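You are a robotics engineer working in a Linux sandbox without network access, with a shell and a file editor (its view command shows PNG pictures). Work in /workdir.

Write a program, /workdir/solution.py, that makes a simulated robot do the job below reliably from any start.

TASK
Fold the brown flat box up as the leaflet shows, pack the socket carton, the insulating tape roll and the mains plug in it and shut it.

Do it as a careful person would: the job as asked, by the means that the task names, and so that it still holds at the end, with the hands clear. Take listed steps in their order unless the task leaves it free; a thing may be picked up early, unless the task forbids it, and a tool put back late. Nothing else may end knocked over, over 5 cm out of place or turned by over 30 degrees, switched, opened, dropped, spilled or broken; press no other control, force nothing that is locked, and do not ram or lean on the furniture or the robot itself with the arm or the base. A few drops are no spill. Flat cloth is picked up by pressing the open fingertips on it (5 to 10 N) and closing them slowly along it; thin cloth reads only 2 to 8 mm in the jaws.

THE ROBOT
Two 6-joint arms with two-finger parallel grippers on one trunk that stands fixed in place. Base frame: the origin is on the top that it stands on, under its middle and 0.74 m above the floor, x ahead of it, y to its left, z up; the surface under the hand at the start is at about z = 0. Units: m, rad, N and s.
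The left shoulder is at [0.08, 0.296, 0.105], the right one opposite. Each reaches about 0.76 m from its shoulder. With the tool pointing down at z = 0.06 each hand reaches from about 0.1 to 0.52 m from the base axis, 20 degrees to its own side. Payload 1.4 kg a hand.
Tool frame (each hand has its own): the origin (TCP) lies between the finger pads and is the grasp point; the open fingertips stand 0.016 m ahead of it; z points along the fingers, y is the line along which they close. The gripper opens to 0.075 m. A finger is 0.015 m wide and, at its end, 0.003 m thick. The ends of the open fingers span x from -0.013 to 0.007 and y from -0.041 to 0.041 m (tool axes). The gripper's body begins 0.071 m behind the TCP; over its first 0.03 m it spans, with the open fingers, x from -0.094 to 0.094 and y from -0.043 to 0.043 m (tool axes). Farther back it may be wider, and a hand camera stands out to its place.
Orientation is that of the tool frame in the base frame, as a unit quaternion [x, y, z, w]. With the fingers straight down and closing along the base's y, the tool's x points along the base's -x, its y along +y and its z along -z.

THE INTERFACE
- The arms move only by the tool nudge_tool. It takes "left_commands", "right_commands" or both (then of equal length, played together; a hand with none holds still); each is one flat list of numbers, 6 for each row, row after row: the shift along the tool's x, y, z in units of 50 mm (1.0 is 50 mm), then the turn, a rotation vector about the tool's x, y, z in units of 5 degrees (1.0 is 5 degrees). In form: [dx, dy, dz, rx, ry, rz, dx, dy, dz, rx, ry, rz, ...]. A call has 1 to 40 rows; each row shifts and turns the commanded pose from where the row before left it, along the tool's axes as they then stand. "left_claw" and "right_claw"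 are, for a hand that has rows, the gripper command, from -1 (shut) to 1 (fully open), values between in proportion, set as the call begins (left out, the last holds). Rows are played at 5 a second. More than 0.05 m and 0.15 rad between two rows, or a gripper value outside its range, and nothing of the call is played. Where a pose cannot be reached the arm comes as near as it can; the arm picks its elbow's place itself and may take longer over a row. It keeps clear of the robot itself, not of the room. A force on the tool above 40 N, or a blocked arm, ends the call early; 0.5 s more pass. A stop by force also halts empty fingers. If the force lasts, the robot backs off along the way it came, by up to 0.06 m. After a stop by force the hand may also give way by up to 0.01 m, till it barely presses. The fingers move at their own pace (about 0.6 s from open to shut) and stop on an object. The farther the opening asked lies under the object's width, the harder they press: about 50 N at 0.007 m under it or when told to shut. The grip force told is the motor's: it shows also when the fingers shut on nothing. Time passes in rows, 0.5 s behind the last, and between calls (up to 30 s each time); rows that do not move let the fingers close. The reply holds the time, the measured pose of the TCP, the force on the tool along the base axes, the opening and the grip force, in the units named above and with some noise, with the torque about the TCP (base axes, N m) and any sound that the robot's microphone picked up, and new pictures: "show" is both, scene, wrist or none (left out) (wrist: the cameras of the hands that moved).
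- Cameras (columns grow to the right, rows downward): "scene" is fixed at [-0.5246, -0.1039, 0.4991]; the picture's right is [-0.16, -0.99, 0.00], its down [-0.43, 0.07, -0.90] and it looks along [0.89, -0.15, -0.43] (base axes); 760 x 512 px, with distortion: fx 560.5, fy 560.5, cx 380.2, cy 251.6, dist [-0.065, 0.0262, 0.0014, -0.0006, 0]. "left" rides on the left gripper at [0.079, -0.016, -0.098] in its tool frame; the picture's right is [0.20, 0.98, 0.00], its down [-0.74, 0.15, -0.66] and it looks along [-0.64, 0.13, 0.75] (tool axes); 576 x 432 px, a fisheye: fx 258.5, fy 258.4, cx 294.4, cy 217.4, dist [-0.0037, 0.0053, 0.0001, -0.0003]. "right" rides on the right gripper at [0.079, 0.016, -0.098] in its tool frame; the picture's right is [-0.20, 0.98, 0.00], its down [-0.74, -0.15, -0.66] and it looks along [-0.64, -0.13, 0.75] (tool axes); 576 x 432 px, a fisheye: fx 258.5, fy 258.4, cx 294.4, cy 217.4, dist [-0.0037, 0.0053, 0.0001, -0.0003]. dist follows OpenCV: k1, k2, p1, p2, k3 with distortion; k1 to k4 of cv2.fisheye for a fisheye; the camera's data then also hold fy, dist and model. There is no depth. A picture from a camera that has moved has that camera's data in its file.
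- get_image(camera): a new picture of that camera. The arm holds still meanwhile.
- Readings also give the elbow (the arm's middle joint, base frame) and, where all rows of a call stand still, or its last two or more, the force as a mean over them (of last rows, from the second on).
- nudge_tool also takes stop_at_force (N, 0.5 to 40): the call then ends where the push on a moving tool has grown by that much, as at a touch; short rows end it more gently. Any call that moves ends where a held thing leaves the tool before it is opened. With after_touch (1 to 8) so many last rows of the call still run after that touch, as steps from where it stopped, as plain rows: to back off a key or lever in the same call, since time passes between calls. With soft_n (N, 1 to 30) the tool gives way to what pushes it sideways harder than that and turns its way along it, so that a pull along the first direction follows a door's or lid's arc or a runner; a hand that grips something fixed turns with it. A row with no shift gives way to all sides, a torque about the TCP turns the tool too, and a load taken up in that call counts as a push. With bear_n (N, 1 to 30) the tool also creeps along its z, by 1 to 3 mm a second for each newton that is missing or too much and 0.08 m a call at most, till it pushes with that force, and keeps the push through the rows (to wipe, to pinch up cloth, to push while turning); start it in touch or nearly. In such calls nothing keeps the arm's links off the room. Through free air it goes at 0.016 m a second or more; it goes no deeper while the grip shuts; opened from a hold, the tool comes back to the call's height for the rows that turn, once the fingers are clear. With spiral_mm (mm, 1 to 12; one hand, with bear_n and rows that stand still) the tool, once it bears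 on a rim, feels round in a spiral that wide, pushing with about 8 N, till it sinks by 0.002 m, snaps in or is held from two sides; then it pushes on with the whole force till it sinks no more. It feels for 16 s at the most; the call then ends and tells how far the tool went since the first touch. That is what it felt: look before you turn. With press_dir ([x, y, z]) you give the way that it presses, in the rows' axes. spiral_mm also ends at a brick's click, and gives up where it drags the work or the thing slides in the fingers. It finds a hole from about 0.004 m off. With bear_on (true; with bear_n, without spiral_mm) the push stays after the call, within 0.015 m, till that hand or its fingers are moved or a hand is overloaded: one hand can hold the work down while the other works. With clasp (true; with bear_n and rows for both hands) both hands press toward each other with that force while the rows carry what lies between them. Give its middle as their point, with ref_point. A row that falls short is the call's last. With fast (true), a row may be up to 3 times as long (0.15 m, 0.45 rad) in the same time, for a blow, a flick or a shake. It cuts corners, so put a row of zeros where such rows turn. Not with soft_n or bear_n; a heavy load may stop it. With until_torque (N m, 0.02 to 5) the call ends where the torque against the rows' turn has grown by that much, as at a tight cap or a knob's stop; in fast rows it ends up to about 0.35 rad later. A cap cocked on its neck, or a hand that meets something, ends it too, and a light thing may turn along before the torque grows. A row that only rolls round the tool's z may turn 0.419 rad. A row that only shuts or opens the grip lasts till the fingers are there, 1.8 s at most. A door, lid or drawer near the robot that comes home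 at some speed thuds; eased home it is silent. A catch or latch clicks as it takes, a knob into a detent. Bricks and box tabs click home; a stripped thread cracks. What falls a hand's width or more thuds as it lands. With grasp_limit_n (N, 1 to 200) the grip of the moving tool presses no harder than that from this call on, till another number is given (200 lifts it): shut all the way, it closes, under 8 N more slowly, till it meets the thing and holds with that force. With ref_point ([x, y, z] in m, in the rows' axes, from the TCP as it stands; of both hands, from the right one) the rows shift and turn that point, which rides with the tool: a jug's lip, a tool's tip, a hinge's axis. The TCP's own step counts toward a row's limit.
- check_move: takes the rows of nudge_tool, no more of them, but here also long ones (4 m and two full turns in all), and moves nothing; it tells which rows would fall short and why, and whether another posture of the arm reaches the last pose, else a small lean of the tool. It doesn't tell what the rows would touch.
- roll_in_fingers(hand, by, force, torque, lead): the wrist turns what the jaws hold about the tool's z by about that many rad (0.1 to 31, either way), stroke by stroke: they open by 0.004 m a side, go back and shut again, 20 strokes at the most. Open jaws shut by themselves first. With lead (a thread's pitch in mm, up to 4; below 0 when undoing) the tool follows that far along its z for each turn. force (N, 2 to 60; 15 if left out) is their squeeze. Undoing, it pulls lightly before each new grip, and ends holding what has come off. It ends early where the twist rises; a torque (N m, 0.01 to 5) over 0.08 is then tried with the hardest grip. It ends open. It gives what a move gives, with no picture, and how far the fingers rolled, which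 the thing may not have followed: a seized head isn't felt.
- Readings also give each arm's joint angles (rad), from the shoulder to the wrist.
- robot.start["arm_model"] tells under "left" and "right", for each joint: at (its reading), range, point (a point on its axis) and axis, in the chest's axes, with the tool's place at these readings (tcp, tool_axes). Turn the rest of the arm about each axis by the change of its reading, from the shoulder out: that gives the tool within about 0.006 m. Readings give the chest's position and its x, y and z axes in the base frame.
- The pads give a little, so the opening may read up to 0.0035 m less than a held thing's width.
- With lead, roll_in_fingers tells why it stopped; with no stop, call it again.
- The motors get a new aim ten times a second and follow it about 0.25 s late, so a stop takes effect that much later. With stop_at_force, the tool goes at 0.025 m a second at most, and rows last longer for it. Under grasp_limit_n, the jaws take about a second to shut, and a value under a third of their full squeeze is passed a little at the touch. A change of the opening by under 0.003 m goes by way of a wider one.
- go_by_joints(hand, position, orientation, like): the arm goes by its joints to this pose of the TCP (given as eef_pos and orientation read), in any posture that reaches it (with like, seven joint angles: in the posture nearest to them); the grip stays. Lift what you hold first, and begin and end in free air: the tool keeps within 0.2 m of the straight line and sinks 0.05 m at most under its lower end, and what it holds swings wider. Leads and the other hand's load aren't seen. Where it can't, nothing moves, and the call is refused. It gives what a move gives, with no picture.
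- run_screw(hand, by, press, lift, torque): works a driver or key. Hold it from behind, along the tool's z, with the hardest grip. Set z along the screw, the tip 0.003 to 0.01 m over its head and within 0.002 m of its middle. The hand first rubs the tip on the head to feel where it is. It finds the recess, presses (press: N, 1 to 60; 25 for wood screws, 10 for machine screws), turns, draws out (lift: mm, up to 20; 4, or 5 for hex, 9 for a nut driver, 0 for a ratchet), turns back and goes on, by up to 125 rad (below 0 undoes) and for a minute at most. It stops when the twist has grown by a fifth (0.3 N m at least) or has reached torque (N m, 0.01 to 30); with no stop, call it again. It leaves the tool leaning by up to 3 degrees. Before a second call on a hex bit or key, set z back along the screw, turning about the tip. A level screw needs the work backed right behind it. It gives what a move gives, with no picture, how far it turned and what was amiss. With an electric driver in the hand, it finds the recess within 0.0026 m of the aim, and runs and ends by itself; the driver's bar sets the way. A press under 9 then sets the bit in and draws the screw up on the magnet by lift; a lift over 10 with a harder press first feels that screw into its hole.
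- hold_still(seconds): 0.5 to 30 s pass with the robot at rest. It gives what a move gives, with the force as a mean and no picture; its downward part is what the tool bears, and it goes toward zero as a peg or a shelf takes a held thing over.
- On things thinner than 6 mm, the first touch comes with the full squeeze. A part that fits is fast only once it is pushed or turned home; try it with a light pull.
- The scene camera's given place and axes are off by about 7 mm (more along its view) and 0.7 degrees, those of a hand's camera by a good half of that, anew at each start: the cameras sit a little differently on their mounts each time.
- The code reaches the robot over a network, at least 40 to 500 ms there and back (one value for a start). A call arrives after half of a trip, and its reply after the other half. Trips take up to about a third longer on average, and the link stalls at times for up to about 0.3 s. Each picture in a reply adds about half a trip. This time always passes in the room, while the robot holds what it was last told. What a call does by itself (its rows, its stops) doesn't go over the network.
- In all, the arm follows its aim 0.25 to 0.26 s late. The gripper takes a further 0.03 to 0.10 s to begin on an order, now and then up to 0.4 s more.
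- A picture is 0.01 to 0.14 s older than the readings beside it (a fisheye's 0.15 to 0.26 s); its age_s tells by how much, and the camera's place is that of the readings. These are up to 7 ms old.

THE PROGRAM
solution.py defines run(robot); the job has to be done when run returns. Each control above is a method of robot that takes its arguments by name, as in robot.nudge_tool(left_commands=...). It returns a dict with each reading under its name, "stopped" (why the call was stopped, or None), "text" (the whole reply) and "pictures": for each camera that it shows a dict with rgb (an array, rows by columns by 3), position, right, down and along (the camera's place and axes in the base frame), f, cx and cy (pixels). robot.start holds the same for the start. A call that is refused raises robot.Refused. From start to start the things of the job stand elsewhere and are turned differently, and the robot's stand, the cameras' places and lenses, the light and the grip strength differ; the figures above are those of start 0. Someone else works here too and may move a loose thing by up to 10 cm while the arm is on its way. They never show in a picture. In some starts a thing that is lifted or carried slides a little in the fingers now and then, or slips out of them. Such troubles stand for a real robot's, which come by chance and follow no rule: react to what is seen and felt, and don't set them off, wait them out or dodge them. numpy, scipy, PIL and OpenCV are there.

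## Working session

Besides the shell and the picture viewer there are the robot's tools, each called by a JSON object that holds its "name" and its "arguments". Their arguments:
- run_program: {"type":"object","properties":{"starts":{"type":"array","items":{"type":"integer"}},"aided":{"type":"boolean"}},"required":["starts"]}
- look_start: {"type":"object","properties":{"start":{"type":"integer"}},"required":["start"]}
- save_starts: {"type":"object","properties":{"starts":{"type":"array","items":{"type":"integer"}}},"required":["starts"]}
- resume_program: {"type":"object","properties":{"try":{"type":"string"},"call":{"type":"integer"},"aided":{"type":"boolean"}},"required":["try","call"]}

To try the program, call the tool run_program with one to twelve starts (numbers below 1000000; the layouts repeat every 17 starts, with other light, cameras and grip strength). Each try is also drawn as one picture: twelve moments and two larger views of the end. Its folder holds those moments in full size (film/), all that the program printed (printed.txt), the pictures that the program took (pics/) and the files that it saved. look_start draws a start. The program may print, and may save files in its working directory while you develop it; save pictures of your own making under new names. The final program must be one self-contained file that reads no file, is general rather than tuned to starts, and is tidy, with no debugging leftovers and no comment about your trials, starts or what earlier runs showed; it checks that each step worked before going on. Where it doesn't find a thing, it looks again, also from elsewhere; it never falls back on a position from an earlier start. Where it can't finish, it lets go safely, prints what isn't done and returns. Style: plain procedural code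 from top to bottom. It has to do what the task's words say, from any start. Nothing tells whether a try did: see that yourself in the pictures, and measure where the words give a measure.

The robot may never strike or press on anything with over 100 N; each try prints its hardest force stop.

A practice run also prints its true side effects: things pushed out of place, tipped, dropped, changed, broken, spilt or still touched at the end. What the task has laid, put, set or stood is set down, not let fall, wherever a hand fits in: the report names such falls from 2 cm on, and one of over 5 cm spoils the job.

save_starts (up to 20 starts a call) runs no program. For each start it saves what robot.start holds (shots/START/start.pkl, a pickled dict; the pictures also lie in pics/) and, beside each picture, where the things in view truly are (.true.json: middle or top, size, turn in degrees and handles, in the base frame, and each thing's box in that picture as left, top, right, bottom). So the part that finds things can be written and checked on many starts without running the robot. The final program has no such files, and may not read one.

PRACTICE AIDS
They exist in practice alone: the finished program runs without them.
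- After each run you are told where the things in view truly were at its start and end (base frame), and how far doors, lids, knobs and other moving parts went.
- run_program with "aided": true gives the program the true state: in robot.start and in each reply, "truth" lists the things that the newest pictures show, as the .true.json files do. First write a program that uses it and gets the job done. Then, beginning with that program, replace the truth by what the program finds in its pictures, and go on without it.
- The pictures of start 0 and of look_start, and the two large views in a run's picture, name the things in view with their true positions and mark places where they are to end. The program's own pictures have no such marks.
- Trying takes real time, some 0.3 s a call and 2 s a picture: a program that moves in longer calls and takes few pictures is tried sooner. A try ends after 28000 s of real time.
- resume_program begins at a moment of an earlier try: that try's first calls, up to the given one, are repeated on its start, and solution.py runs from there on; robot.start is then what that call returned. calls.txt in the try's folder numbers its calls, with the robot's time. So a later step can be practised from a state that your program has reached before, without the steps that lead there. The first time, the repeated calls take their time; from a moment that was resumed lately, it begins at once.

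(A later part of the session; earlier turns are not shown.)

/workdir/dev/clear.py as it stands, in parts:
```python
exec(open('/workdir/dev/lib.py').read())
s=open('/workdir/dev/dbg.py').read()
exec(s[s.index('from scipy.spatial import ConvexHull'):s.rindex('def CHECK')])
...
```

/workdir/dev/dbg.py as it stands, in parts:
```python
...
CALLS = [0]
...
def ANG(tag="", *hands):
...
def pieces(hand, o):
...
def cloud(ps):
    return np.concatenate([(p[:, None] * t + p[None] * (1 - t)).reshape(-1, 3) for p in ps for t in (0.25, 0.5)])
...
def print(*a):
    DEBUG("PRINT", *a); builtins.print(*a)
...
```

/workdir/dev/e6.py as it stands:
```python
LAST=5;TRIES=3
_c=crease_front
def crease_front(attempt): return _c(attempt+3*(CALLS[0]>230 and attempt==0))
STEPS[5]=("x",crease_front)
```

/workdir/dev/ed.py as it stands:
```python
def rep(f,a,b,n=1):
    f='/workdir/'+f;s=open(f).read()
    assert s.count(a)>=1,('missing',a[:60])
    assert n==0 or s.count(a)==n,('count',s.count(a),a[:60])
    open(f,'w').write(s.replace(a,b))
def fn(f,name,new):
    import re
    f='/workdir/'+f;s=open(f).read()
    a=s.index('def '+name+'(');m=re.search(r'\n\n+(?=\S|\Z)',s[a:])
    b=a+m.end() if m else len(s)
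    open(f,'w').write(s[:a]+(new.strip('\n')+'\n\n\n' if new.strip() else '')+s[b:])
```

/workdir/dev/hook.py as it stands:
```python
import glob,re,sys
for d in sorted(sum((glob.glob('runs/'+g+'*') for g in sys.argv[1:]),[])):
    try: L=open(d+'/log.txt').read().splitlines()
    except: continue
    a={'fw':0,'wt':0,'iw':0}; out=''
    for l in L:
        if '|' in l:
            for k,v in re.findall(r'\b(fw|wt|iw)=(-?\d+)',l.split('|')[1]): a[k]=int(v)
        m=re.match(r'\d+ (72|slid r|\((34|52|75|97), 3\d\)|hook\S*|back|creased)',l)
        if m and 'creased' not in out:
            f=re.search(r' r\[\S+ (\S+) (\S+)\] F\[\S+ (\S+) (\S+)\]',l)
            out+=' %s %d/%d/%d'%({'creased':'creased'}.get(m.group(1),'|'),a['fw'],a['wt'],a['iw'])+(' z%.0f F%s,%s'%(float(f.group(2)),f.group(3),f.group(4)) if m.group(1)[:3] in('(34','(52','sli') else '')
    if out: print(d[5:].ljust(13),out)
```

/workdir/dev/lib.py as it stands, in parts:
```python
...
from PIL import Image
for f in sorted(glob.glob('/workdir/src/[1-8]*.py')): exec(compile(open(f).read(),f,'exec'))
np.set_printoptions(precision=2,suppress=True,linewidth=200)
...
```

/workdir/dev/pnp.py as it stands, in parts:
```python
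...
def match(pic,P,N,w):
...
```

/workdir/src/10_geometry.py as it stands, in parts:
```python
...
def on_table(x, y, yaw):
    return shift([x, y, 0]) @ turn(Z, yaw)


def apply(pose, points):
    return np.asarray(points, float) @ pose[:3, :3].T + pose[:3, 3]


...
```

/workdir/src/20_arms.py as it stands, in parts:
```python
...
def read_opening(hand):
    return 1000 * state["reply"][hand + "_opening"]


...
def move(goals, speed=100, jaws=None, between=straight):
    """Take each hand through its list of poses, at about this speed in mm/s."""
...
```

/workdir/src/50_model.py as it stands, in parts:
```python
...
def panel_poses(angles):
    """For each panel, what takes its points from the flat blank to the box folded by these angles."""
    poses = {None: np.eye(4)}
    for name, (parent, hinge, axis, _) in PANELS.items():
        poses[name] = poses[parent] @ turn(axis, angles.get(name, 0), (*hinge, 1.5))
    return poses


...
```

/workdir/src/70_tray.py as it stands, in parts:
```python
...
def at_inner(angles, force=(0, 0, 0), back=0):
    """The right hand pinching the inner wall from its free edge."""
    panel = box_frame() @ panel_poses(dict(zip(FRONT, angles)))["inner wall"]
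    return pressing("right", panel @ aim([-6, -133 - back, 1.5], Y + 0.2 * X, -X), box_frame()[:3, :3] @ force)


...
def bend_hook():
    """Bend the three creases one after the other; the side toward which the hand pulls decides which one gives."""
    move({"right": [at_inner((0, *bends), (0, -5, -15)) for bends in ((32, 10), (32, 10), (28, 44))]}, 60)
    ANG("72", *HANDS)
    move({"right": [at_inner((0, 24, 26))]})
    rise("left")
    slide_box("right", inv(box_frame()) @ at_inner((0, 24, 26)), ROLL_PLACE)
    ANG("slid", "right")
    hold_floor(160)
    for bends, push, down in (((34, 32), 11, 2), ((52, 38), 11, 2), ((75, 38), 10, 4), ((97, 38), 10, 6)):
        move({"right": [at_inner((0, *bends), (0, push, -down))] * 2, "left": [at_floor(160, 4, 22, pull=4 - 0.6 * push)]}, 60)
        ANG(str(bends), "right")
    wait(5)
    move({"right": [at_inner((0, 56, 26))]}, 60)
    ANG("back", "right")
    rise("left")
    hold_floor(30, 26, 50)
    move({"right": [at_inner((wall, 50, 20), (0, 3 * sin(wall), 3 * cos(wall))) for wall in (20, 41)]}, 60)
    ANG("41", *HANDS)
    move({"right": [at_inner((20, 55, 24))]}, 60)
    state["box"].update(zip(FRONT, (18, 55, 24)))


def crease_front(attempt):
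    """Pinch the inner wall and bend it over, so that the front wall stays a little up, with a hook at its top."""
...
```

```bash
cd /workdir && cat > dev/hook2.py <<'E'
import glob,re,sys
rows=[]
for d in sorted(sum((glob.glob('runs/'+g+'*') for g in sys.argv[1:]),[])):
    try: L=open(d+'/log.txt').read().splitlines()
    except: continue
    a={'fw':0,'wt':0,'iw':0}; out='';on=False;key=None;lock=''
    for l in L:
        if l.startswith('MARK'): on='crease_front(0' in l; lk='lock_front' in l; lock+=' L'*lk
        if '|' in l:
            for k,v in re.findall(r'\b(fw|wt|iw)=(-?\d+)',l.split('|')[1]): a[k]=int(v)
        m=re.match(r'\d+ (72|lift|pinch)',l)
        if m and on:
            f=re.search(r' r\[\S+ (\S+) (\S+)\] F\[\S+ (\S+) (\S+)\]',l)
            out+=' %s %d/%d'%(m.group(1),a['wt'],a['iw'])+(' y%s z%s F%s,%s'%f.groups() if m.group(1)!='lift' else '')
            if m.group(1)=='72': key=a['wt']-a['iw']
        m=re.match(r'\d+ (soft|milk|press|down)',l)
        if m and lk: lock+=' %s %d/%d'%(m.group(1),a['wt'],a['iw'])
    if key is not None: rows.append((key,d[5:].ljust(13)+out+lock[:70]))
for r in sorted(rows): print(r[1])
E
python3 dev/hook2.py 08 09 103
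```

```text
103_start104  lift 35/20 pinch 26/16 y-126 z17.2 F-1,-0 72 22/48 y-121 z20.5 F-2,14 L down 97/54 soft 72/108 milk 80/100
103_start109  lift 34/18 pinch 26/15 y-125 z17.5 F-2,-0 72 22/48 y-120 z20.9 F-1,13 L down 97/53 down 97/53 soft 69/111 milk 81/100
091_start39   lift 8/0 lift 36/14 pinch 28/14 y-127 z17.7 F-2,1 72 23/47 y-121 z21.7 F-1,14 L down 97/50 soft 79/101 milk 79/101
091_start43   lift 32/18 lift 36/15 pinch 26/15 y-127 z17.8 F-2,1 72 23/47 y-121 z22.0 F1,17 L down 97/54 soft 78/103 milk 81/100
083_start14   lift 34/16 lift 37/13 pinch 29/12 y-128 z19.2 F-1,2 72 24/47 y-122 z21.2 F-2,16 L down 97/53 soft 80/101 milk 80/101
098_start50   lift 3/0 lift 12/-2 pinch 30/12 y-128 z19.6 F-3,0 72 23/46 y-122 z23.5 F-1,15
091_start34   lift 31/17 lift 36/14 pinch 28/13 y-127 z18.4 F-1,2 72 24/46 y-122 z20.9 F-2,15 L down 98/54 soft 81/99 milk 81/99
096_start5491 lift 33/17 lift 37/14 pinch 28/13 y-127 z17.4 F-1,0 72 24/46 y-121 z20.1 F-0,15 L down 98/54 soft 70/110 milk 80/100
091_start45   lift 34/15 lift 40/12 pinch 30/11 y-128 z19.6 F-1,-0 72 25/45 y-121 z23.1 F-1,16 L down 96/54 down 96/54 soft 69/111 milk 81/100
083_start1    lift 9/0 lift 38/12 pinch 28/12 y-128 z17.6 F-1,-0 72 25/44 y-122 z21.9 F0,14 L down 98/52 down 98/52 down 98/54 soft 70/110 milk 80/100
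083_start3    lift 33/16 lift 39/14 pinch 28/13 y-127 z17.8 F-1,0 72 26/45 y-121 z21.5 F-2,15 L down 98/54 soft 70/111 milk 81/100
090_start0    lift 7/0 lift 38/12 pinch 29/12 y-128 z18.8 F-2,0 72 26/45 y-122 z22.0 F-1,14 L down 98/52 down 98/52 soft 71/109 milk 80/100
091_start37   lift 33/18 lift 38/15 pinch 28/14 y-126 z17.8 F-2,0 72 26/45 y-121 z21.5 F-1,16 L down 98/54 soft 70/110 milk 85/95
093_start34   lift 35/18 lift 39/15 pinch 29/13 y-127 z18.4 F-2,1 72 26/45 y-120 z20.7 F-2,15 L down 98/51 down 98/53 soft 70/110 milk 80/100
103_start110  lift 19/4 pinch 28/14 y-128 z18.6 F-2,-0 72 26/45 y-122 z22.7 F-1,14 L down 96/54 soft 70/109 milk 84/96
082_start11   lift 34/16 lift 39/13 pinch 29/12 y-127 z18.6 F-2,-0 72 26/44 y-120 z22.5 F-1,12 L down 97/53 down 97/53 soft 81/100 milk 81/100
090_start23   lift 8/0 lift 38/13 pinch 28/12 y-127 z17.7 F-2,0 72 26/44 y-122 z22.2 F-1,16 L down 98/54 soft 70/110 milk 83/97
091_start41   lift 8/0 lift 39/13 pinch 30/11 y-127 z17.3 F-3,1 72 27/43 y-121 z21.5 F0,14 L down 98/54 soft 75/105 milk 80/101
091_start35   lift 37/16 lift 40/13 pinch 29/12 y-127 z18.3 F-3,-0 72 28/43 y-121 z22.7 F-1,15 L down 97/52 soft 79/101 milk 81/99
082_start13   lift 33/16 lift 41/13 pinch 30/12 y-128 z18.7 F-2,-1 72 28/42 y-122 z22.4 F-1,15 L L L down 97/53 down 94/62 soft 71/109 milk 80/100
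083_start0    lift 8/0 lift 40/12 pinch 31/11 y-128 z19.2 F-2,0 72 28/42 y-122 z22.6 F-1,14 L down 97/51 down 97/53 soft 81/100 milk 81/100
083_start16   lift 37/15 lift 41/12 pinch 30/11 y-127 z18.4 F-2,0 72 28/42 y-121 z22.1 F-1,14 L down 97/53
083_start2    lift 7/0 lift 42/12 pinch 31/10 y-128 z18.8 F-1,-0 72 28/42 y-122 z23.0 F2,16 L down 98/53 soft 81/100 milk 81/100
096_start0    lift 5/-2 lift 42/14 pinch 30/11 y-129 z19.6 F-1,0 72 28/42 y-122 z22.9 F-2,16 L down 98/54 down 98/54 soft 80/100 milk 80/100
082_start9    lift 34/16 lift 40/13 pinch 29/13 y-128 z18.2 F-2,0 72 29/42 y-121 z22.6 F-2,14 L down 98/52 down 98/52 soft 70/110 milk 80/100
090_start12   lift 38/16 lift 42/13 pinch 29/12 y-128 z18.7 F-2,-0 72 29/42 y-122 z22.4 F-1,16 L down 98/53 soft 71/109 milk 80/100
091_start36   lift 32/16 lift 40/14 pinch 29/12 y-127 z17.3 F-1,1 72 29/42 y-121 z21.5 F-1,14 L down 98/54 soft 70/110 milk 82/99
096_start48   lift 40/16 lift 42/13 pinch 29/12 y-127 z18.7 F-2,-0 72 29/42 y-121 z21.1 F-1,16 L down 98/53 soft 72/110 milk 80/100
091_start44   lift 36/18 lift 41/16 pinch 30/12 y-127 z17.9 F-2,0 72 30/42 y-122 z21.8 F-1,15 L down 98/51 down 98/51 soft 71/108 milk 76/105 soft 80/100 milk 83/9
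093_start0    lift 8/0 lift 41/13 pinch 30/11 y-127 z17.8 F-0,1 72 30/42 y-121 z21.3 F-2,14 L down 98/49 down 98/53 soft 70/110 milk 81/99
096_start47   lift 10/0 lift 41/13 pinch 30/12 y-128 z19.0 F-1,1 72 30/42 y-122 z23.3 F-1,16 L down 98/51 down 98/53 soft 71/111 milk 80/100
082_start10   lift 35/16 lift 42/14 pinch 30/12 y-128 z18.1 F-2,-0 72 30/41 y-122 z21.8 F-1,14 L down 97/54 down 97/54 soft 72/109 milk 81/100
082_start8    lift 10/0 lift 42/12 pinch 31/10 y-128 z19.4 F-0,0 72 30/41 y-122 z23.6 F-0,15 L down 98/52 down 98/54 soft 71/109 milk 82/99
083_start15   lift 38/17 lift 42/14 pinch 30/12 y-126 z18.0 F-3,2 72 30/41 y-120 z21.6 F-1,14 L down 97/54 soft 71/109 milk 80/100
096_start5695 lift 36/16 lift 42/14 pinch 32/10 y-128 z19.0 F-2,0 72 32/41 y-122 z21.2 F-1,15 L down 98/51 down 98/51 down 98/54 soft 70/110 milk 81/100
091_start42   lift 37/16 lift 42/13 pinch 32/10 y-127 z18.1 F-1,-0 72 32/40 y-122 z22.1 F-1,14 L down 98/56 soft 69/111 milk 81/100
093_start42   lift 40/17 lift 42/14 pinch 31/10 y-128 z18.4 F-1,-0 72 31/39 y-122 z22.3 F-0,14 L down 98/52 down 98/52 soft 69/111 milk 81/100
090_start15   lift 10/0 lift 44/12 pinch 34/8 y-128 z20.1 F-2,0 72 34/38 y-121 z24.3 F-1,16 L down 98/55 soft 82/99 milk 82/99
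096_start51   lift 38/15 lift 45/11 pinch 34/8 y-128 z19.6 F-2,0 72 34/38 y-121 z22.4 F-1,16 L down 98/39 down 98/53 soft 69/111 milk 82/98
090_start21   lift 40/16 lift 45/13 pinch 32/9 y-127 z17.5 F-1,-1 72 34/36 y-122 z21.4 F0,13 L down 98/52 down 98/52 soft 70/109 milk 82/99
```

```bash
cd /workdir && python3 - <<'E'
import sys; sys.path.insert(0,'dev')
from ed import rep
rep('src/70_tray.py','''    move({"right": [at_inner((0, *bends), (0, -5, -15)) for bends in ((32, 10), (32, 10), (28, 44))]}, 60)
''','''    move({"right": [at_inner((0, 46, 10), (0, 6, 4))] * 3}, 60)
    ANG("pre", "right")
    move({"right": [at_inner((0, *bends), (0, -5, -15)) for bends in ((32, 10), (32, 10), (28, 44))]}, 60)
''')
E
cat >> dev/dbg.py <<'E'
_play = play
def play(paths, jaws=None, **options):
    with open("paths.pkl", "ab") as f:
        pickle.dump((state.get("step"), CALLS[0], paths, {h: max(read_opening(h), (jaws or {}).get(h, 0)) for h in paths}, dict(state["box"])), f)
    return _play(paths, jaws, **options)
E
grep -n "^MARK" runs/103_start104/log.txt runs/103_start110/log.txt | cut -c1-80; echo "LAST=6;TRIES=2" > dev/e6.py; ./mk dev/e6.py runs/103_start104/m222.pkl runs/103_start110/m223.pkl; sed -n 1,185p src/40_blank.py
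```

```text
runs/103_start104/log.txt:1:MARK prepare(0,) 0 t 0.0
runs/103_start104/log.txt:38:MARK fold_side(1, 0) 134 t 209.0
runs/103_start104/log.txt:47:MARK fold_side(-1, 0) 156 t 278.7
runs/103_start104/log.txt:56:MARK fold_ears(0,) 178 t 342.4
runs/103_start104/log.txt:62:MARK turn_box(0,) 210 t 450.3
runs/103_start104/log.txt:67:MARK crease_front(0,) 222 t 473.9
runs/103_start104/log.txt:84:MARK lock_front(0,) 257 t 549.2
runs/103_start104/log.txt:99:MARK raise_lid(0,) 291 t 607.3
runs/103_start104/log.txt:106:MARK fold_tab('right wing', 0) 306 t 636.2
runs/103_start104/log.txt:113:MARK fold_tab('left wing', 0) 321 t 693.6
runs/103_start104/log.txt:120:MARK fold_tab('flap', 0) 336 t 752.9
runs/103_start104/log.txt:126:MARK pack(0,) 351 t 809.1
runs/103_start104/log.txt:163:MARK shut(0,) 424 t 914.5
runs/103_start104/log.txt:189:MARK end 472 t 1033.8
runs/103_start110/log.txt:1:MARK prepare(0,) 0 t 0.0
runs/103_start110/log.txt:45:MARK fold_side(1, 0) 135 t 225.5
runs/103_start110/log.txt:54:MARK fold_side(-1, 0) 157 t 296.5
runs/103_start110/log.txt:63:MARK fold_ears(0,) 179 t 361.9
runs/103_start110/log.txt:69:MARK turn_box(0,) 211 t 473.4
runs/103_start110/log.txt:73:MARK crease_front(0,) 223 t 496.7
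runs/103_start110/log.txt:90:MARK lock_front(0,) 258 t 575.7
runs/103_start110/log.txt:106:MARK raise_lid(0,) 290 t 632.9
runs/103_start110/log.txt:113:MARK fold_tab('right wing', 0) 305 t 663.2
runs/103_start110/log.txt:120:MARK fold_tab('left wing', 0) 320 t 722.9
runs/103_start110/log.txt:127:MARK fold_tab('flap', 0) 335 t 784.6
runs/103_start110/log.txt:133:MARK pack(0,) 350 t 842.5
runs/103_start110/log.txt:170:MARK shut(0,) 422 t 959.6
runs/103_start110/log.txt:196:MARK end 470 t 1083.8
# ---------------------------------------------------------------- the flat blank

HALF_OUTLINE = [(0, -156), (34, -156), (34, -159), (68, -159), (68, -156), (87, -156), (89.5, -113.5),
                (89.5, -106.5), (91.5, -106.5), (91.5, -58.5), (94.5, -58.5), (94.5, -115.7), (125, -115.7),
                (135.5, -96), (135.5, -58.5), (137, -58.5), (137, 58.5), (135.3, 58.5), (135.1, 93), (125, 112.2),
                (94.5, 112.2), (94.5, 58.5), (91.5, 58.5), (91.5, 106.6), (87.5, 106.6), (87.5, 113), (100.5, 120),
                (113, 133), (124.4, 155), (124.4, 200.5), (87.5, 215), (87.5, 220), (83, 220), (71, 258), (0, 258)]
OUTLINE = np.array([(x, y, 3) for x, y in HALF_OUTLINE] + [(-x, y, 3) for x, y in HALF_OUTLINE[-2:0:-1]])


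def edge_points(corners, gap):
    """Points along a closed polygon, and the direction of the edge at each."""
    points, directions = [], []
    for a, b in zip(corners, np.roll(corners, -1, axis=0)):
        for distance in np.arange(3, norm(b - a) - 2, gap):
            points.append(a + distance * unit(b - a))
            directions.append(unit(b - a))
    return np.array(points), np.array(directions)


def find_footprint(views, shapes, yaws):
    """The x, y and yaw at which these shapes best cover card colour on the table, and the share that agrees."""
    plans = [sample(view["card"], plan_pixels(view, 3)) * np.maximum(steepness(view) - 0.35, 0)**2 for view in views]
    evidence, radius = np.sign(sum(plans)).astype(np.float32), 58
    best, place = -2, None
    for yaw in yaws:
        footprint = np.zeros((2 * radius + 1,) * 2, np.float32)
        for shape in shapes:
            cv2.fillPoly(footprint, [np.round(apply(turn(Z, yaw), shape)[:, 1::-1] / CELL + radius).astype(np.int32)], 1)
        _, score, _, (column, row) = cv2.minMaxLoc(cv2.filter2D(evidence, -1, footprint / footprint.sum()))
        if score > best:
            best, place = score, np.r_[PLAN[row, column, :2], wrap(yaw)]
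    return place, best


def match_outline(view, points, directions, window):
    """For points on the card's rim, the nearby pixel where card gives way to green."""
    pixels = project(view, points)
    along = unit(project(view, points + directions) - pixels)
    normals = np.c_[-along[:, 1], along[:, 0]]
    offsets = np.arange(-window - 3, window + 3.01, 0.5)
    rgb = sample(view["rgb"], pixels[:, None] + normals[:, None] * offsets[:, None])
    drop = rgb[:, 5:-7, 0] - rgb[:, 7:-5, 0]
    rim = drop * is_card(rgb[:, :-12]) * is_green(rgb[:, 12:])
    i, k = np.arange(len(points)), np.clip(np.argmax(rim, axis=1), 1, drop.shape[1] - 2)
    before, peak, after = drop[i, k - 1], drop[i, k], drop[i, k + 1]
    offset = offsets[k + 6] + np.clip(0.25 * (before - after) / np.minimum(before - 2 * peak + after, -1e-3), -1, 1)
    return rim[i, k] > 8, pixels + normals * offset[:, None], normals


def sight_blank(view, place):
    """The camera's pose in the flat blank's frame, with its covariance; None if the outline is not seen."""
    points, directions = edge_points(OUTLINE, 4)
    guess = inv(on_table(*place)) @ view["pose"]
    change = np.zeros(6)
    for window in (40, 25, 12, 6, 3, 2.5) if view["fisheye"] else (12, 6, 3, 2):
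        seen, pixels, normals = match_outline(dict(view, pose=guess @ from_vector(change)), points, directions, window)
        if seen.sum() < 50:
            return None

        def misfit(v):
            gaps = project(dict(view, pose=guess @ from_vector(v)), points[seen]) - pixels[seen]
            return np.r_[np.sum(gaps * normals[seen], axis=1), v[:3] * window / 60]

        fit = least_squares(misfit, change, loss="cauchy", f_scale=window / 6, x_scale=[3, 3, 3, 1, 1, 1])
        change = fit.x
    if np.median(np.abs(fit.fun)) > 0.6:
        return None
    return guess @ from_vector(change), inv(fit.jac.T @ fit.jac)


def unpack_errors(v):
    """The errors of the arms and cameras, from numbers in units of their usual size."""
    errors = {"scene": {"mount": v[36:42] * [7, 7, 12, 0.7, 0.7, 0.7]}}
    for hand, part in zip(HANDS, v[:36].reshape(2, 3, 6)):
        errors[hand] = {"joints": part[0] * [0.015, 0.015, 0.015, 0.04, 0.04, 0.04],
                        "base": part[1] * [3, 3, 3, 0.5, 0.5, 0.5], "mount": part[2] * [3, 3, 3, 0.3, 0.3, 0.3]}
    return errors


def calibrate(sightings, places):
    """Fit the errors of the arms and cameras, and the blank's places, to all sightings of the blank."""
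    def blanks(v):
        return np.array(places) + v[42:].reshape(-1, 3) * [50, 50, 10]

    def misfit(v):
        errors, frames = unpack_errors(v), [on_table(*place) for place in blanks(v)]
        gaps = [v]
        for view, index, pose, covariance in sightings:
            slack = np.diag([0.3, 0.3, 0.3, 0.01, 0.01, 0.01]) * (1 if view["name"] in HANDS else 0.3)
            gap = to_vector(inv(frames[index] @ pose) @ camera_pose(view, errors))
            gap = np.linalg.solve(np.linalg.cholesky(covariance / 2 + slack), gap)
            gaps.append(gap / np.sqrt(1 + norm(gap) / 8))
        return np.concatenate(gaps)

    v = np.zeros(42 + 3 * len(places))
    for _ in range(2):
        v = least_squares(misfit, v, x_scale=30, max_nfev=10).x
        gaps = norm(misfit(v)[len(v):].reshape(-1, 6), axis=1)
        DEBUG("calib", np.round(gaps, 1), np.round(blanks(v), 1))
        sightings[:] = [sighting for sighting, gap in zip(sightings, gaps) if gap < 6]
    state["errors"] = unpack_errors(v)
    return list(blanks(v))


def rest_pose(hand, y=260, inward=30):
    ahead = np.array([cos(inward), -SIGN[hand] * sin(inward), 0])
    return aim([300, y * SIGN[hand], 125], leaning(ahead, 10), -ahead)


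def rest(*hands):
    withdraw({hand: rest_pose(hand) for hand in hands})


def survey_poses(hand, place):
    """Varied poses from which the hand's camera sees the blank."""
    poses = []
    for x, y, lean, sway, roll, height in (
            (0, 30, 25, 0, 0, 150), (0, -50, 5, 0, -70, 90), (70, -40, 35, 30, 50, 70), (0, 60, 5, 0, 70, 90),
            (-70, -40, 35, -30, -50, 70), (0, 120, 20, 25, -30, 110), (0, -60, 20, -25, 30, 110),
            (-70, 60, 45, 0, 90, 80), (70, 60, 45, 0, -90, 80), (0, -90, 0, 0, 0, 70)):
        target = apply(on_table(*place), [x, y, 0])
        for extra, nearer in ((0, 0), (15, 0), (-15, 0), (0, 100), (0, 200)):
            facing = turn(Z, heading(target - SHOULDER[hand])) @ turn(Y, -lean - extra) @ turn(X, sway) @ turn(Z, roll)
            pose = shift(target) @ facing @ aim([0, 0, 0], -Z, -X)
            sight = pose[:3, :3] @ [-0.35, 0, 0.94]
            pose = pose @ shift(-35 * X)
            pose = shift(sight * (height - pose[2, 3]) / sight[2]) @ pose
            pose[:2, 3] += nearer * unit(SHOULDER[hand] - target)[:2]
            if reachable(hand, pose) and pose[0, 3] < 370 and -100 < SIGN[hand] * pose[1, 3] < 400:
                poses.append(pose)
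                break
    return sorted(poses, key=lambda pose: inverse(hand, pose)[0][5])


def look_for_blank():
    """The flat blank's place as seen from the resting hands, and the pictures."""
    rest(*HANDS)
    views = [take_view(name) for name in CAMERAS]
    place, share = find_footprint(views, [OUTLINE], range(0, 360, 3))
    if share < 0.6:
        views += look_around()
        place, share = find_footprint(views, [OUTLINE], range(0, 360, 3))
    DEBUG("blank", place, round(share, 2), TRUE_PLACE())
    if share < 0.6:
        raise GiveUp("the flat box is not to be seen")
    return place, views


def look_around():
    """Pictures from other places: along the table to both sides, and with each arm out of the way."""
    views = []
    for hand in HANDS:
        for x, y, facing in ((270, 220, 75), (240, 60, -100)):
            ahead = np.array([cos(facing), SIGN[hand] * sin(facing), 0])
            travel({hand: [aim([x, y * SIGN[hand], 115], leaning(X, 5), -ahead)] * 3}, {hand: 0})
            views += [take_view(hand), take_view("scene")]
        rest(hand)
    return views


def survey():
    """Look at the blank from many poses and calibrate on it; again, if it was moved meanwhile."""
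    place, _ = look_for_blank()
    for _ in range(3):
        views = []
        for hand in HANDS:
            for pose in survey_poses(hand, place):
                travel({hand: [pose] * 3})
                views.append(take_view(hand))
            rest(hand)
        before, (place, last_views) = place, look_for_blank()
        if norm(place[:2] - before[:2]) < 12 and abs(wrap(place[2] - before[2])) < 5:
            break
    views += last_views
    for view in views:
        found = sight_blank(view, place)
        if found:
            state["sightings"].append((view, len(state["places"]), *found))
    DEBUG("survey", len(views), "views", "".join(v[0]["name"][0] for v in state["sightings"]))
    state["places"] = calibrate(state["sightings"], state["places"] + [place])
    state["box"].update(zip(PLACE, state["places"][-1]))
    return [dict(view, pose=camera_pose(view, state["errors"])) for view in views]
```

{"name": "resume_program", "arguments": {"try": "103_start104", "call": 222, "aided": true}}

```text
start 104: the program ran to its end; ended at 613 s after 71 calls; force stops 0; side effects: none; picture: runs/106_start104/film.png
truly, at the start (base frame, m): brown flat box middle [0.275, -0.038, 0.002], turned 93.0 degrees; socket carton middle [0.197, -0.431, 0.013], turned -90.0 degrees; brown flat box inside top [0.273, -0.038, 0.003], turned 93.0 degrees; insulating tape roll middle [0.09, 0.14, 0.009], turned -172.0 degrees; mains plug middle [0.232, 0.222, 0.01], turned 81.0 degrees; brown flat box left front ear middle [0.367, -0.147, 0.002], turned to -0.0 degrees (shut 90.0, open 0.0); brown flat box left side middle [0.28, -0.152, 0.002], turned to 0.0 degrees (shut 90.0, open 0.0); brown flat box right front ear middle [0.356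, 0.081, 0.002], turned to -0.0 degrees (shut 90.0, open 0.0); brown flat box left back ear middle [0.197, -0.155, 0.002], turned to 0.0 degrees (shut 90.0, open 0.0); brown flat box right side middle [0.269, 0.076, 0.002], turned to 0.0 degrees (shut 90.0, open 0.0); brown flat box wall top middle [0.385, -0.032, 0.002], turned to -0.0 degrees (shut 90.0, open 0.0); brown flat box inner wall middle [0.41, -0.031, 0.002], turned to -0.0 degrees (shut 90.0, open 0.0); brown flat box front wall middle [0.359, -0.033, 0.002], turned to -0.0 degrees (shut 90.0, open 0.0); brown flat box right back ear middle [0.186, 0.072, 0.002], turned to 0.0 degrees (shut 90.0, open 0.0); brown flat box left lid wing middle [0.114, -0.149, 0.002], turned to 0.0 degrees (shut 90.0, open 0.0); brown flat box back wall middle [0.191, -0.042, 0.002], turned to -0.0 degrees (shut 90.0, open 0.0)
truly, at the end (base frame, m): brown flat box middle [0.298, -0.125, 0.002], turned 15.0 degrees; socket carton middle [0.197, -0.431, 0.013], turned -90.0 degrees; brown flat box inside top [0.298, -0.124, 0.003], turned 15.0 degrees; insulating tape roll middle [0.334, 0.334, 0.009], turned -102.0 degrees; mains plug middle [0.244, 0.339, 0.01], turned 140.0 degrees; brown flat box wall top middle [0.313, -0.182, 0.047], turned to 82.4 degrees (shut 90.0, open 0.0); brown flat box front wall middle [0.314, -0.185, 0.024], turned to 89.4 degrees (shut 90.0, open 0.0); brown flat box left front ear middle [0.252, -0.198, 0.025], turned to 89.6 degrees (shut 90.0, open 0.0); brown flat box inner wall middle [0.312, -0.178, 0.025], turned to 96.6 degrees (shut 90.0, open 0.0); brown flat box left side middle [0.209, -0.15, 0.024], turned to 88.8 degrees (shut 90.0, open 0.0); brown flat box lid flap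 middle [0.236, 0.104, 0.002], turned to 0.1 degrees (shut 90.0, open 0.0); brown flat box right side middle [0.387, -0.101, 0.024], turned to 88.8 degrees (shut 90.0, open 0.0); brown flat box left back ear middle [0.219, -0.087, 0.024], turned to 91.5 degrees (shut 90.0, open 0.0); brown flat box right lid wing middle [0.354, 0.062, 0.002], turned to 0.2 degrees (shut 90.0, open 0.0); brown flat box right back ear middle [0.347, -0.053, 0.024], turned to 92.6 degrees (shut 90.0, open 0.0); brown flat box back wall middle [0.276, -0.044, 0.002], turned to 0.0 degrees (shut 90.0, open 0.0)
truly, parts that move: brown flat box left front ear turns from 90 (shut) to 0 (open) degrees: -0 at the start, -10.2 to 145 on the way, 89.6 at the end; brown flat box left side turns from 90 (shut) to 0 (open) degrees: 0 at the start, 0 to 139.3 on the way, 88.8 at the end; brown flat box right front ear turns from 90 (shut) to 0 (open) degrees: -0 at the start, -8.2 to 144.1 on the way, 89.6 at the end; brown flat box left back ear turns from 90 (shut) to 0 (open) degrees: 0 at the start, -10.2 to 154.9 on the way, 91.5 at the end; brown flat box right side turns from 90 (shut) to 0 (open) degrees: 0 at the start, 0 to 138.4 on the way, 88.8 at the end; brown flat box wall top turns from 90 (shut) to 0 (open) degrees: -0 at the start, -0 to 109.1 on the way, 82.4 at the end; brown flat box inner wall turns from 90 (shut) to 0 (open) degrees: -0 at the start, -0.3 to 108 on the way, 96.6 at the end; brown flat box front wall turns from 90 (shut) to 0 (open) degrees: -0 at the start, -0.1 to 91.5 on the way, 89.4 at the end
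The box is folded, packed and shut.
```

```bash
cd /workdir && ./sec 106_start104 'crease|lock' 130; cat > dev/keep.py <<'E'
import sys,pickle,numpy as np,cv2,glob
sys.path.insert(0,'/workdir')
src=''.join(open(f).read() for f in sorted(glob.glob('/workdir/src/[1-8]*.py')))+open('/workdir/dev/dbg.py').read()
exec(src)
def load(d):
    f=open(d+'/paths.pkl','rb')
    while True:
        try: yield pickle.load(f)
        except EOFError: return
im=np.full((620,1300,3),255,np.uint8)
px=lambda p:np.c_[650-p[:,1],560-p[:,0]].astype(np.int32)
cols={1:(255,150,150),2:(255,150,150),3:(150,220,150),4:(150,150,255),5:(0,0,255),6:(0,160,255),7:(200,0,200),8:(200,200,0),9:(100,100,0),10:(0,120,0),12:(0,0,0)}
for d in sys.argv[1:]:
  for step,call,paths,op,box in load(d):
    if step in (None,0): continue
    F=on_table(box['x'],box['y'],box['yaw'])
    for pose,ring in zip(list(panel_poses(box).values())[1:],RINGS[:,1]):
        p=apply(F@pose,ring); p=p[p[:,2]<30]
        if len(p)>2: cv2.polylines(im,[px(p)],True,(170,190,210))
    if step==11: continue
    for h,path in paths.items():
        for pose in path:
            for piece in pieces(h,op[h]):
                p=apply(pose,np.concatenate([piece,cloud([piece])])); p=p[p[:,2]<33]
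                if len(p)>2: cv2.polylines(im,[cv2.convexHull(px(p))],True,cols[step])
for x,y,*_ in PARKING: cv2.circle(im,(650-y,560-x),32,(0,0,0))
for y in range(-600,601,100): cv2.putText(im,str(y),(640-y,610),0,.4,(0,0,0)); cv2.line(im,(650-y,0),(650-y,590),(220,220,220))
for x in range(0,560,100): cv2.putText(im,str(x),(0,560-x),0,.4,(0,0,0)); cv2.line(im,(30,560-x),(1300,560-x),(220,220,220))
cv2.imwrite('/workdir/v/a.png',im)
E
./mk dev/e3.py
```

```text
MARK crease_front(0,) 222 t 474.6
226 push l[-26 -76 -6.5] F[-4 8 24] o0.0 r[-10 -146 19.0] F[2 -16 0] o34.1 | Ls=81 Rs=83 Lf=85 Rf=85 Lb=92 Rb=93  
227 lift r[-9 -127 57.7] F[3 -6 -1] o34.2 | wt=36 iw=19 off [0. 3. 0.] 
230 push l[-25 -75 -6.4] F[-3 6 25] o0.0 r[-9 -131 29.5] F[-1 -1 0] o34.0 | wt=17 iw=6 off [0. 3. 1.] 
231 under r[-9 -127 24.5] F[-1 -3 3] o34.0 | wt=15 off [0. 3. 1.] 
233 pinch r[-6 -126 17.6] F[1 -2 -1] o2.1 | wt=27 iw=14 off [0. 3. 1.] 
234 pre r[-6 -119 23.5] F[1 -6 -4] o2.1 | wt=41 off [0. 3. 1.] 
235 72 l[-25 -76 -6.3] F[-4 6 23] o0.0 r[-6 -120 21.7] F[-2 -2 14] o2.2 | wt=29 iw=41 off [0. 3. 0.] 
   ~ 238 brown flat box [0.288, -0.037, 0.002] -> [0.296, -0.119, 0.002] 
239 slid r[-6 -126 22.4] F[-3 2 -3] o2.0 | fw=2 wt=24 iw=24 off [ 3.  2. -0.] 
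241 (34, 32) r[-5 -118 24.7] F[-1 -12 6] o2.0 | fw=-0 wt=34 iw=32 off [3. 2. 1.] 
242 (52, 38) r[-4 -107 27.9] F[8 -9 3] o2.0 | wt=53 iw=37 off [3. 2. 1.] 
243 (75, 38) r[-4 -96 26.5] F[-1 -10 2] o2.0 | wt=81 iw=32 off [3. 2. 1.] 
244 (97, 38) r[-6 -86 21.7] F[3 -9 2] o2.0 | wt=107 iw=29 off [3. 2. 1.] 
246 back r[-4 -113 28.0] F[-3 1 2] o2.0 | wt=63 iw=20 off [3. 2. 1.] 
249 41 l[-25 37 -6.5] F[-2 9 25] o0.0 r[-4 -90 54.5] F[-1 -6 -3] o2.0 | fw=36 wt=61 iw=14 off [4. 1. 1.] 
252 creased l[-25 36 -6.5] F[-1 8 23] o0.0 r[-13 -94 81.4] F[2 -1 -2] o24.2 | fw=14 wt=62 iw=17 off [ 4. -0. -0.] 
258 fit [ 292.5 -126.6   16.1] err [-1.5 -1.8  0.5] fw=16(14) wt=54(62) iw=28(17)
MARK lock_front(0,) 258 t 550.2
261 90 30 84 r[3 -41 55.4] F[-4 -5 -3] o68.3 | Lf=93 Rf=88 fw=82 wt=60  
263 90 35 92 r[3 -38 61.9] F[3 -8 -1] o68.7 | Lf=102 Rf=99 fw=91 wt=55  
266 close r[3 -47 51.1] F[-1 -3 0] o37.7 |   
267 8 r[-0 -42 28.0] F[3 -3 5] o38.1 | Ls=88 Rs=88 Lf=94 Rf=94 wt=78 iw=39  
268 0 r[-3 -48 15.1] F[4 -3 4] o29.9 | Ls=90 Rs=90 Lf=90 Rf=90 fw=88 wt=97 iw=50  
269 down r[-4 -47 4.8] F[0 -1 5] o30.4 | iw=54  
   ! 270 [('stopped', 'stopped in row 5 (right hand): the held thing left the tool; the commanded pose is now the measured one'), 
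270 roll g2 <88.4 79.9 84.0 tab -42.0 4.3> r[-4 -53 4.7] F[-1 0 0] o22.0 | Ls=88 Rs=88 wt=80 iw=84  
271 roll g8 <88.9 75.5 94.7 tab -47.0 3.4> r[-3 -54 3.9] F[2 1 2] o16.3 | wt=76 iw=95 off [1. 3. 1.] 
272 roll g53 <89.9 72.3 108.0 tab -55.1 2.8> r[-2 -57 4.4] F[2 1 -0] o8.3 | fw=90 wt=72 iw=108 off [ 2.  4. -0.] 
   ! 273 [('heard', 'click, click')]
275 soft g53 <89.6 80.5 100.0 tab -55.0 1.9> r[0 -57 22.9] F[-2 -1 -0] o8.7 | wt=80 iw=100 off [ 2.  4. -0.] 
278 milk g18 <89.5 82.6 97.9 tab -55.0 1.7> r[-3 -58 10.4] F[3 1 20] o9.0 | wt=83 iw=98 off [ 1.  3. -0.] 
292 fit [ 294.  -124.2   16.1] err [ 0.1 -1.3  0.5] 
PRINT The box is folded, packed and shut.
MARK end 293 t 612.5
```

{"name": "run_program", "arguments": {"starts": [112,113], "aided": true}}

```text
start 112: the program ran to its end; ended at 1115 s after 462 calls; force stops 0; side effects: none; picture: runs/107_start112/film.png
truly, at the start (base frame, m): brown flat box middle [0.28, -0.146, 0.002], turned 73.0 degrees; socket carton middle [0.315, -0.39, 0.013], turned 136.0 degrees; brown flat box inside top [0.279, -0.145, 0.003], turned 73.0 degrees; insulating tape roll middle [0.329, 0.203, 0.009], turned -172.0 degrees; mains plug middle [0.335, 0.109, 0.01], turned 15.0 degrees; brown flat box left front ear middle [0.329, -0.281, 0.002], turned to -0.0 degrees (shut 90.0, open 0.0); brown flat box inner wall middle [0.41, -0.186, 0.002], turned to -0.0 degrees (shut 90.0, open 0.0); brown flat box wall top middle [0.385, -0.179, 0.002], turned to -0.0 degrees (shut 90.0, open 0.0); brown flat box front wall middle [0.361, -0.171, 0.002], turned to -0.0 degrees (shut 90.0, open 0.0); brown flat box left side middle [0.246, -0.255, 0.002], turned to 0.0 degrees (shut 90.0, open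 0.0); brown flat box right front ear middle [0.397, -0.063, 0.002], turned to -0.0 degrees (shut 90.0, open 0.0); brown flat box left back ear middle [0.166, -0.23, 0.002], turned to 0.0 degrees (shut 90.0, open 0.0); brown flat box back wall middle [0.2, -0.121, 0.002], turned to -0.0 degrees (shut 90.0, open 0.0); brown flat box right side middle [0.314, -0.037, 0.002], turned to 0.0 degrees (shut 90.0, open 0.0); brown flat box left lid wing middle [0.091, -0.195, 0.002], turned to 0.0 degrees (shut 90.0, open 0.0); brown flat box right back ear middle [0.235, -0.012, 0.002], turned to 0.0 degrees (shut 90.0, open 0.0)
truly, at the end (base frame, m): brown flat box middle [0.297, -0.115, 0.002], turned 20.0 degrees; brown flat box inside top [0.297, -0.114, 0.003], turned 20.0 degrees; brown flat box wall top middle [0.318, -0.17, 0.047], turned to 81.9 degrees (shut 90.0, open 0.0); brown flat box front wall middle [0.319, -0.173, 0.024], turned to 89.4 degrees (shut 90.0, open 0.0); brown flat box inner wall middle [0.316, -0.167, 0.025], turned to 97.1 degrees (shut 90.0, open 0.0); brown flat box lid flap middle [0.315, -0.162, 0.027], turned to 86.2 degrees (shut 90.0, open 0.0); brown flat box lid middle [0.295, -0.109, 0.046], turned to 93.3 degrees (shut 90.0, open 0.0); brown flat box left lid wing middle [0.214, -0.142, 0.029], turned to 87.7 degrees (shut 90.0, open 0.0); brown flat box left side middle [0.212, -0.147, 0.024], turned to 89.9 degrees (shut 90.0, open 0.0); brown flat box right lid wing middle [0.378, -0.08, 0.029], turned to 87.7 degrees (shut 90.0, open 0.0); brown flat box right side middle [0.383, -0.083, 0.024], turned to 89.9 degrees (shut 90.0, open 0.0); brown flat box back wall middle [0.276, -0.057, 0.024], turned to 87.2 degrees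 (shut 90.0, open 0.0); leaflet middle [-0.163, -0.246, 0.133], turned 86.0 degrees
truly, parts that move: brown flat box left front ear turns from 90 (shut) to 0 (open) degrees: -0 at the start, -10.9 to 141.4 on the way, 89.6 at the end; brown flat box inner wall turns from 90 (shut) to 0 (open) degrees: -0 at the start, -0.3 to 99.8 on the way, 97.1 at the end; brown flat box wall top turns from 90 (shut) to 0 (open) degrees: -0 at the start, -0 to 105.3 on the way, 81.9 at the end; brown flat box front wall turns from 90 (shut) to 0 (open) degrees: -0 at the start, -0.1 to 91.1 on the way, 89.4 at the end; brown flat box left side turns from 90 (shut) to 0 (open) degrees: 0 at the start, 0 to 139.7 on the way, 89.9 at the end; brown flat box right front ear turns from 90 (shut) to 0 (open) degrees: -0 at the start, -14.7 to 143.3 on the way, 89.6 at the end; brown flat box left back ear turns from 90 (shut) to 0 (open) degrees: 0 at the start, -10.9 to 154.8 on the way, 89.4 at the end; brown flat box back wall turns from 90 (shut) to 0 (open) degrees: -0 at the start, -0.4 to 90.8 on the way, 87.2 at the end
The box is folded, packed and shut.

start 113: the program ran to its end; ended at 1118 s after 458 calls; force stops 0; side effects: none; picture: runs/107_start113/film.png
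truly, at the start (base frame, m): brown flat box middle [0.273, 0.204, 0.002], turned 95.0 degrees; socket carton middle [0.267, -0.154, 0.013], turned -86.0 degrees; brown flat box inside top [0.271, 0.204, 0.003], turned 95.0 degrees; insulating tape roll middle [0.148, 0.473, 0.009], turned -174.0 degrees; mains plug middle [0.256, 0.397, 0.01], turned -21.0 degrees; brown flat box right front ear middle [0.35, 0.325, 0.002], turned to -0.0 degrees (shut 90.0, open 0.0); brown flat box inner wall middle [0.408, 0.215, 0.002], turned to -0.0 degrees (shut 90.0, open 0.0); brown flat box wall top middle [0.383, 0.213, 0.002], turned to -0.0 degrees (shut 90.0, open 0.0); brown flat box front wall middle [0.357, 0.211, 0.002], turned to -0.0 degrees (shut 90.0, open 0.0); brown flat box right side middle [0.263, 0.318, 0.002], turned to 0.0 degrees (shut 90.0, open 0.0); brown flat box left front ear middle [0.369, 0.097, 0.002], turned to -0.0 degrees (shut 90.0, open 0.0); brown flat box right back ear middle [0.18, 0.31, 0.002], turned to 0.0 degrees (shut 90.0, open 0.0); brown flat box back wall middle [0.189, 0.197, 0.002], turned to -0.0 degrees (shut 90.0, open 0.0); brown flat box left side middle [0.282, 0.09, 0.002], turned to 0.0 degrees (shut 90.0, open 0.0); brown flat box left back ear middle [0.199, 0.083, 0.002], turned to 0.0 degrees (shut 90.0, open 0.0); brown flat box lid middle [0.11, 0.19, 0.002], turned to -0.0 degrees (shut 90.0, open 0.0)
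truly, at the end (base frame, m): brown flat box middle [0.307, -0.111, 0.002], turned 22.0 degrees; brown flat box inside top [0.307, -0.109, 0.003], turned 22.0 degrees; brown flat box wall top middle [0.329, -0.165, 0.047], turned to 83.5 degrees (shut 90.0, open 0.0); brown flat box front wall middle [0.33, -0.168, 0.024], turned to 89.4 degrees (shut 90.0, open 0.0); brown flat box inner wall middle [0.328, -0.161, 0.025], turned to 95.6 degrees (shut 90.0, open 0.0); brown flat box lid flap middle [0.326, -0.157, 0.027], turned to 86.4 degrees (shut 90.0, open 0.0); brown flat box left lid wing middle [0.224, -0.139, 0.029], turned to 87.7 degrees (shut 90.0, open 0.0); brown flat box left side middle [0.222, -0.145, 0.024], turned to 90.0 degrees (shut 90.0, open 0.0); brown flat box lid middle [0.305, -0.104, 0.046], turned to 93.2 degrees (shut 90.0, open 0.0); brown flat box right lid wing middle [0.387, -0.074, 0.029], turned to 87.6 degrees (shut 90.0, open 0.0); brown flat box right side middle [0.392, -0.077, 0.024], turned to 89.7 degrees (shut 90.0, open 0.0); brown flat box back wall middle [0.284, -0.052, 0.024], turned to 87.3 degrees (shut 90.0, open 0.0)
truly, parts that move: brown flat box right front ear turns from 90 (shut) to 0 (open) degrees: -0 at the start, -9.7 to 141 on the way, 89.7 at the end; brown flat box inner wall turns from 90 (shut) to 0 (open) degrees: -0 at the start, -1 to 98.8 on the way, 95.6 at the end; brown flat box wall top turns from 90 (shut) to 0 (open) degrees: -0 at the start, -0 to 108.8 on the way, 83.5 at the end; brown flat box front wall turns from 90 (shut) to 0 (open) degrees: -0 at the start, -0.1 to 91.5 on the way, 89.4 at the end; brown flat box right side turns from 90 (shut) to 0 (open) degrees: 0 at the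 start, 0 to 139.1 on the way, 89.7 at the end; brown flat box left front ear turns from 90 (shut) to 0 (open) degrees: -0 at the start, -7.2 to 146.6 on the way, 89.6 at the end; brown flat box right back ear turns from 90 (shut) to 0 (open) degrees: 0 at the start, -9.7 to 153.9 on the way, 91.5 at the end; brown flat box back wall turns from 90 (shut) to 0 (open) degrees: -0 at the start, -0.4 to 90.8 on the way, 87.3 at the end
The box is folded, packed and shut.
```

```bash
cd /workdir && ./sm 107; ./nm 107; python3 dev/hook.py 106 107;  python3 dev/hook2.py 106 107; grep " pre " runs/107*/log.txt; ./sec 107_start113 lock 130; python3 dev/keep.py runs/107_start112 runs/107_start113
```

```text
107_start112:  | The box is folded, packed and shut.  end 462 t 1114.9
107_start113: fold_ears(1,) 188  | The box is folded, packed and shut.  end 458 t 1117.8
107_start112 drags 1 carries 5 unseen 0 tucks 1 milk 0 press 0 puts r[-57 0 8.0] l[-3 1 7.6] l[53 1 8.3] 
107_start113 drags 1 carries 4 unseen 0 tucks 1 milk 0 press 0 puts r[-56 -0 8.7] l[-3 -0 7.9] l[55 -2 6.7] 
106_start104   | 0/29/41 | 2/24/24 z22 F2,-3 | 0/34/32 z25 F-12,6 | 0/53/37 z28 F-9,3 | 0/81/32 | 0/107/29 | 0/63/20 creased 14/62/17
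107_start112   | 0/28/43 | 2/23/24 z24 F2,1 | 0/33/32 z26 F-15,6 | 0/50/39 z30 F-10,3 | 0/77/36 | 0/103/32 | 0/62/20 creased 16/60/19
107_start113   | 0/32/38 | 0/26/22 z24 F1,2 | 0/37/29 z27 F-9,4 | 0/55/34 z30 F-10,3 | 0/81/31 | 0/106/28 | 0/64/17 creased 14/61/16
107_start112  lift 35/20 pinch 26/16 y-128 z19.3 F-1,1 72 28/43 y-121 z23.6 F-1,15 L down 98/50 down 98/53
106_start104  lift 36/19 pinch 27/14 y-126 z17.6 F-2,-1 72 29/41 y-120 z21.7 F-2,14 L down 97/54 soft 80/100 milk 83/98
107_start113  lift 8/0 lift 38/12 pinch 29/12 y-128 z19.0 F-3,0 72 32/38 y-122 z23.9 F-2,14 L down 98/40 down 98/52
runs/107_start112/log.txt:234 pre r[-5 -121 24.9] F[-1 -6 -4] o2.2 | wt=40  
runs/107_start113/log.txt:226 pre r[-6 -121 25.2] F[0 -6 -4] o2.3 | wt=43  
MARK lock_front(0,) 249 t 598.6
252 90 31 80 r[2 -43 57.2] F[2 -6 -1] o68.4 | Lf=97 Rf=88 fw=82 wt=59 off [3. 1. 0.] 
254 90 34 86 r[1 -41 60.3] F[3 -7 -1] o68.5 | Ls=78 Rs=81 Lf=104 Rf=97 fw=89 wt=55 off [ 3. -0.  0.] 
257 close r[1 -49 52.8] F[-2 -3 2] o38.0 | Ls=79 Rf=99 fw=92 off [ 3. -0.  0.] 
258 8 r[1 -45 39.5] F[0 -9 15] o37.5 | Ls=85 Rs=84 wt=58 iw=40 off [ 3. -0.  0.] 
259 0 r[-2 -49 21.1] F[-2 -2 5] o30.1 | Ls=90 Rs=90 Lf=92 Rf=92 wt=98 off [ 3. -0.  0.] 
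   ! 260 [('stopped', 'stopped in row 1 (right hand): the held thing left the tool; the commanded pose is now the measured one'), 
260 down r[-2 -49 22.4] F[-0 -0 0] o30.5 |  off [ 3. -0.  0.] tilt 1
261 down r[-6 -49 1.9] F[2 -2 10] o30.5 | Lf=90 Rf=90 iw=52  
   ! 262 [('stopped', 'stopped in row 6 (right hand): the held thing left the tool; the commanded pose is now the measured one'), 
262 roll g3 <88.2 75.5 86.9 tab -41.0 5.2> r[-4 -49 3.5] F[-0 -1 0] o22.5 | Ls=88 Rs=88 fw=88 wt=76 iw=87 off [2. 5. 0.] 
   ! 263 [('stopped', 'stopped in row 4 (right hand): the held thing left the tool; the commanded pose is now the measured one'), 
263 roll g0 <89.4 80.9 98.0 tab -53.7 1.9> r[-4 -55 2.6] F[-1 0 -1] o14.6 | wt=81 iw=98 off [ 3.  6. -1.] 
264 roll g55 <89.6 81.8 98.8 tab -55.1 1.7> r[-1 -58 4.5] F[-1 -0 -0] o8.5 |  off [ 6.  5. -1.] 
276 fit [ 294.1 -121.    16.3] err [ 0.2 -1.2  0.7] 
```

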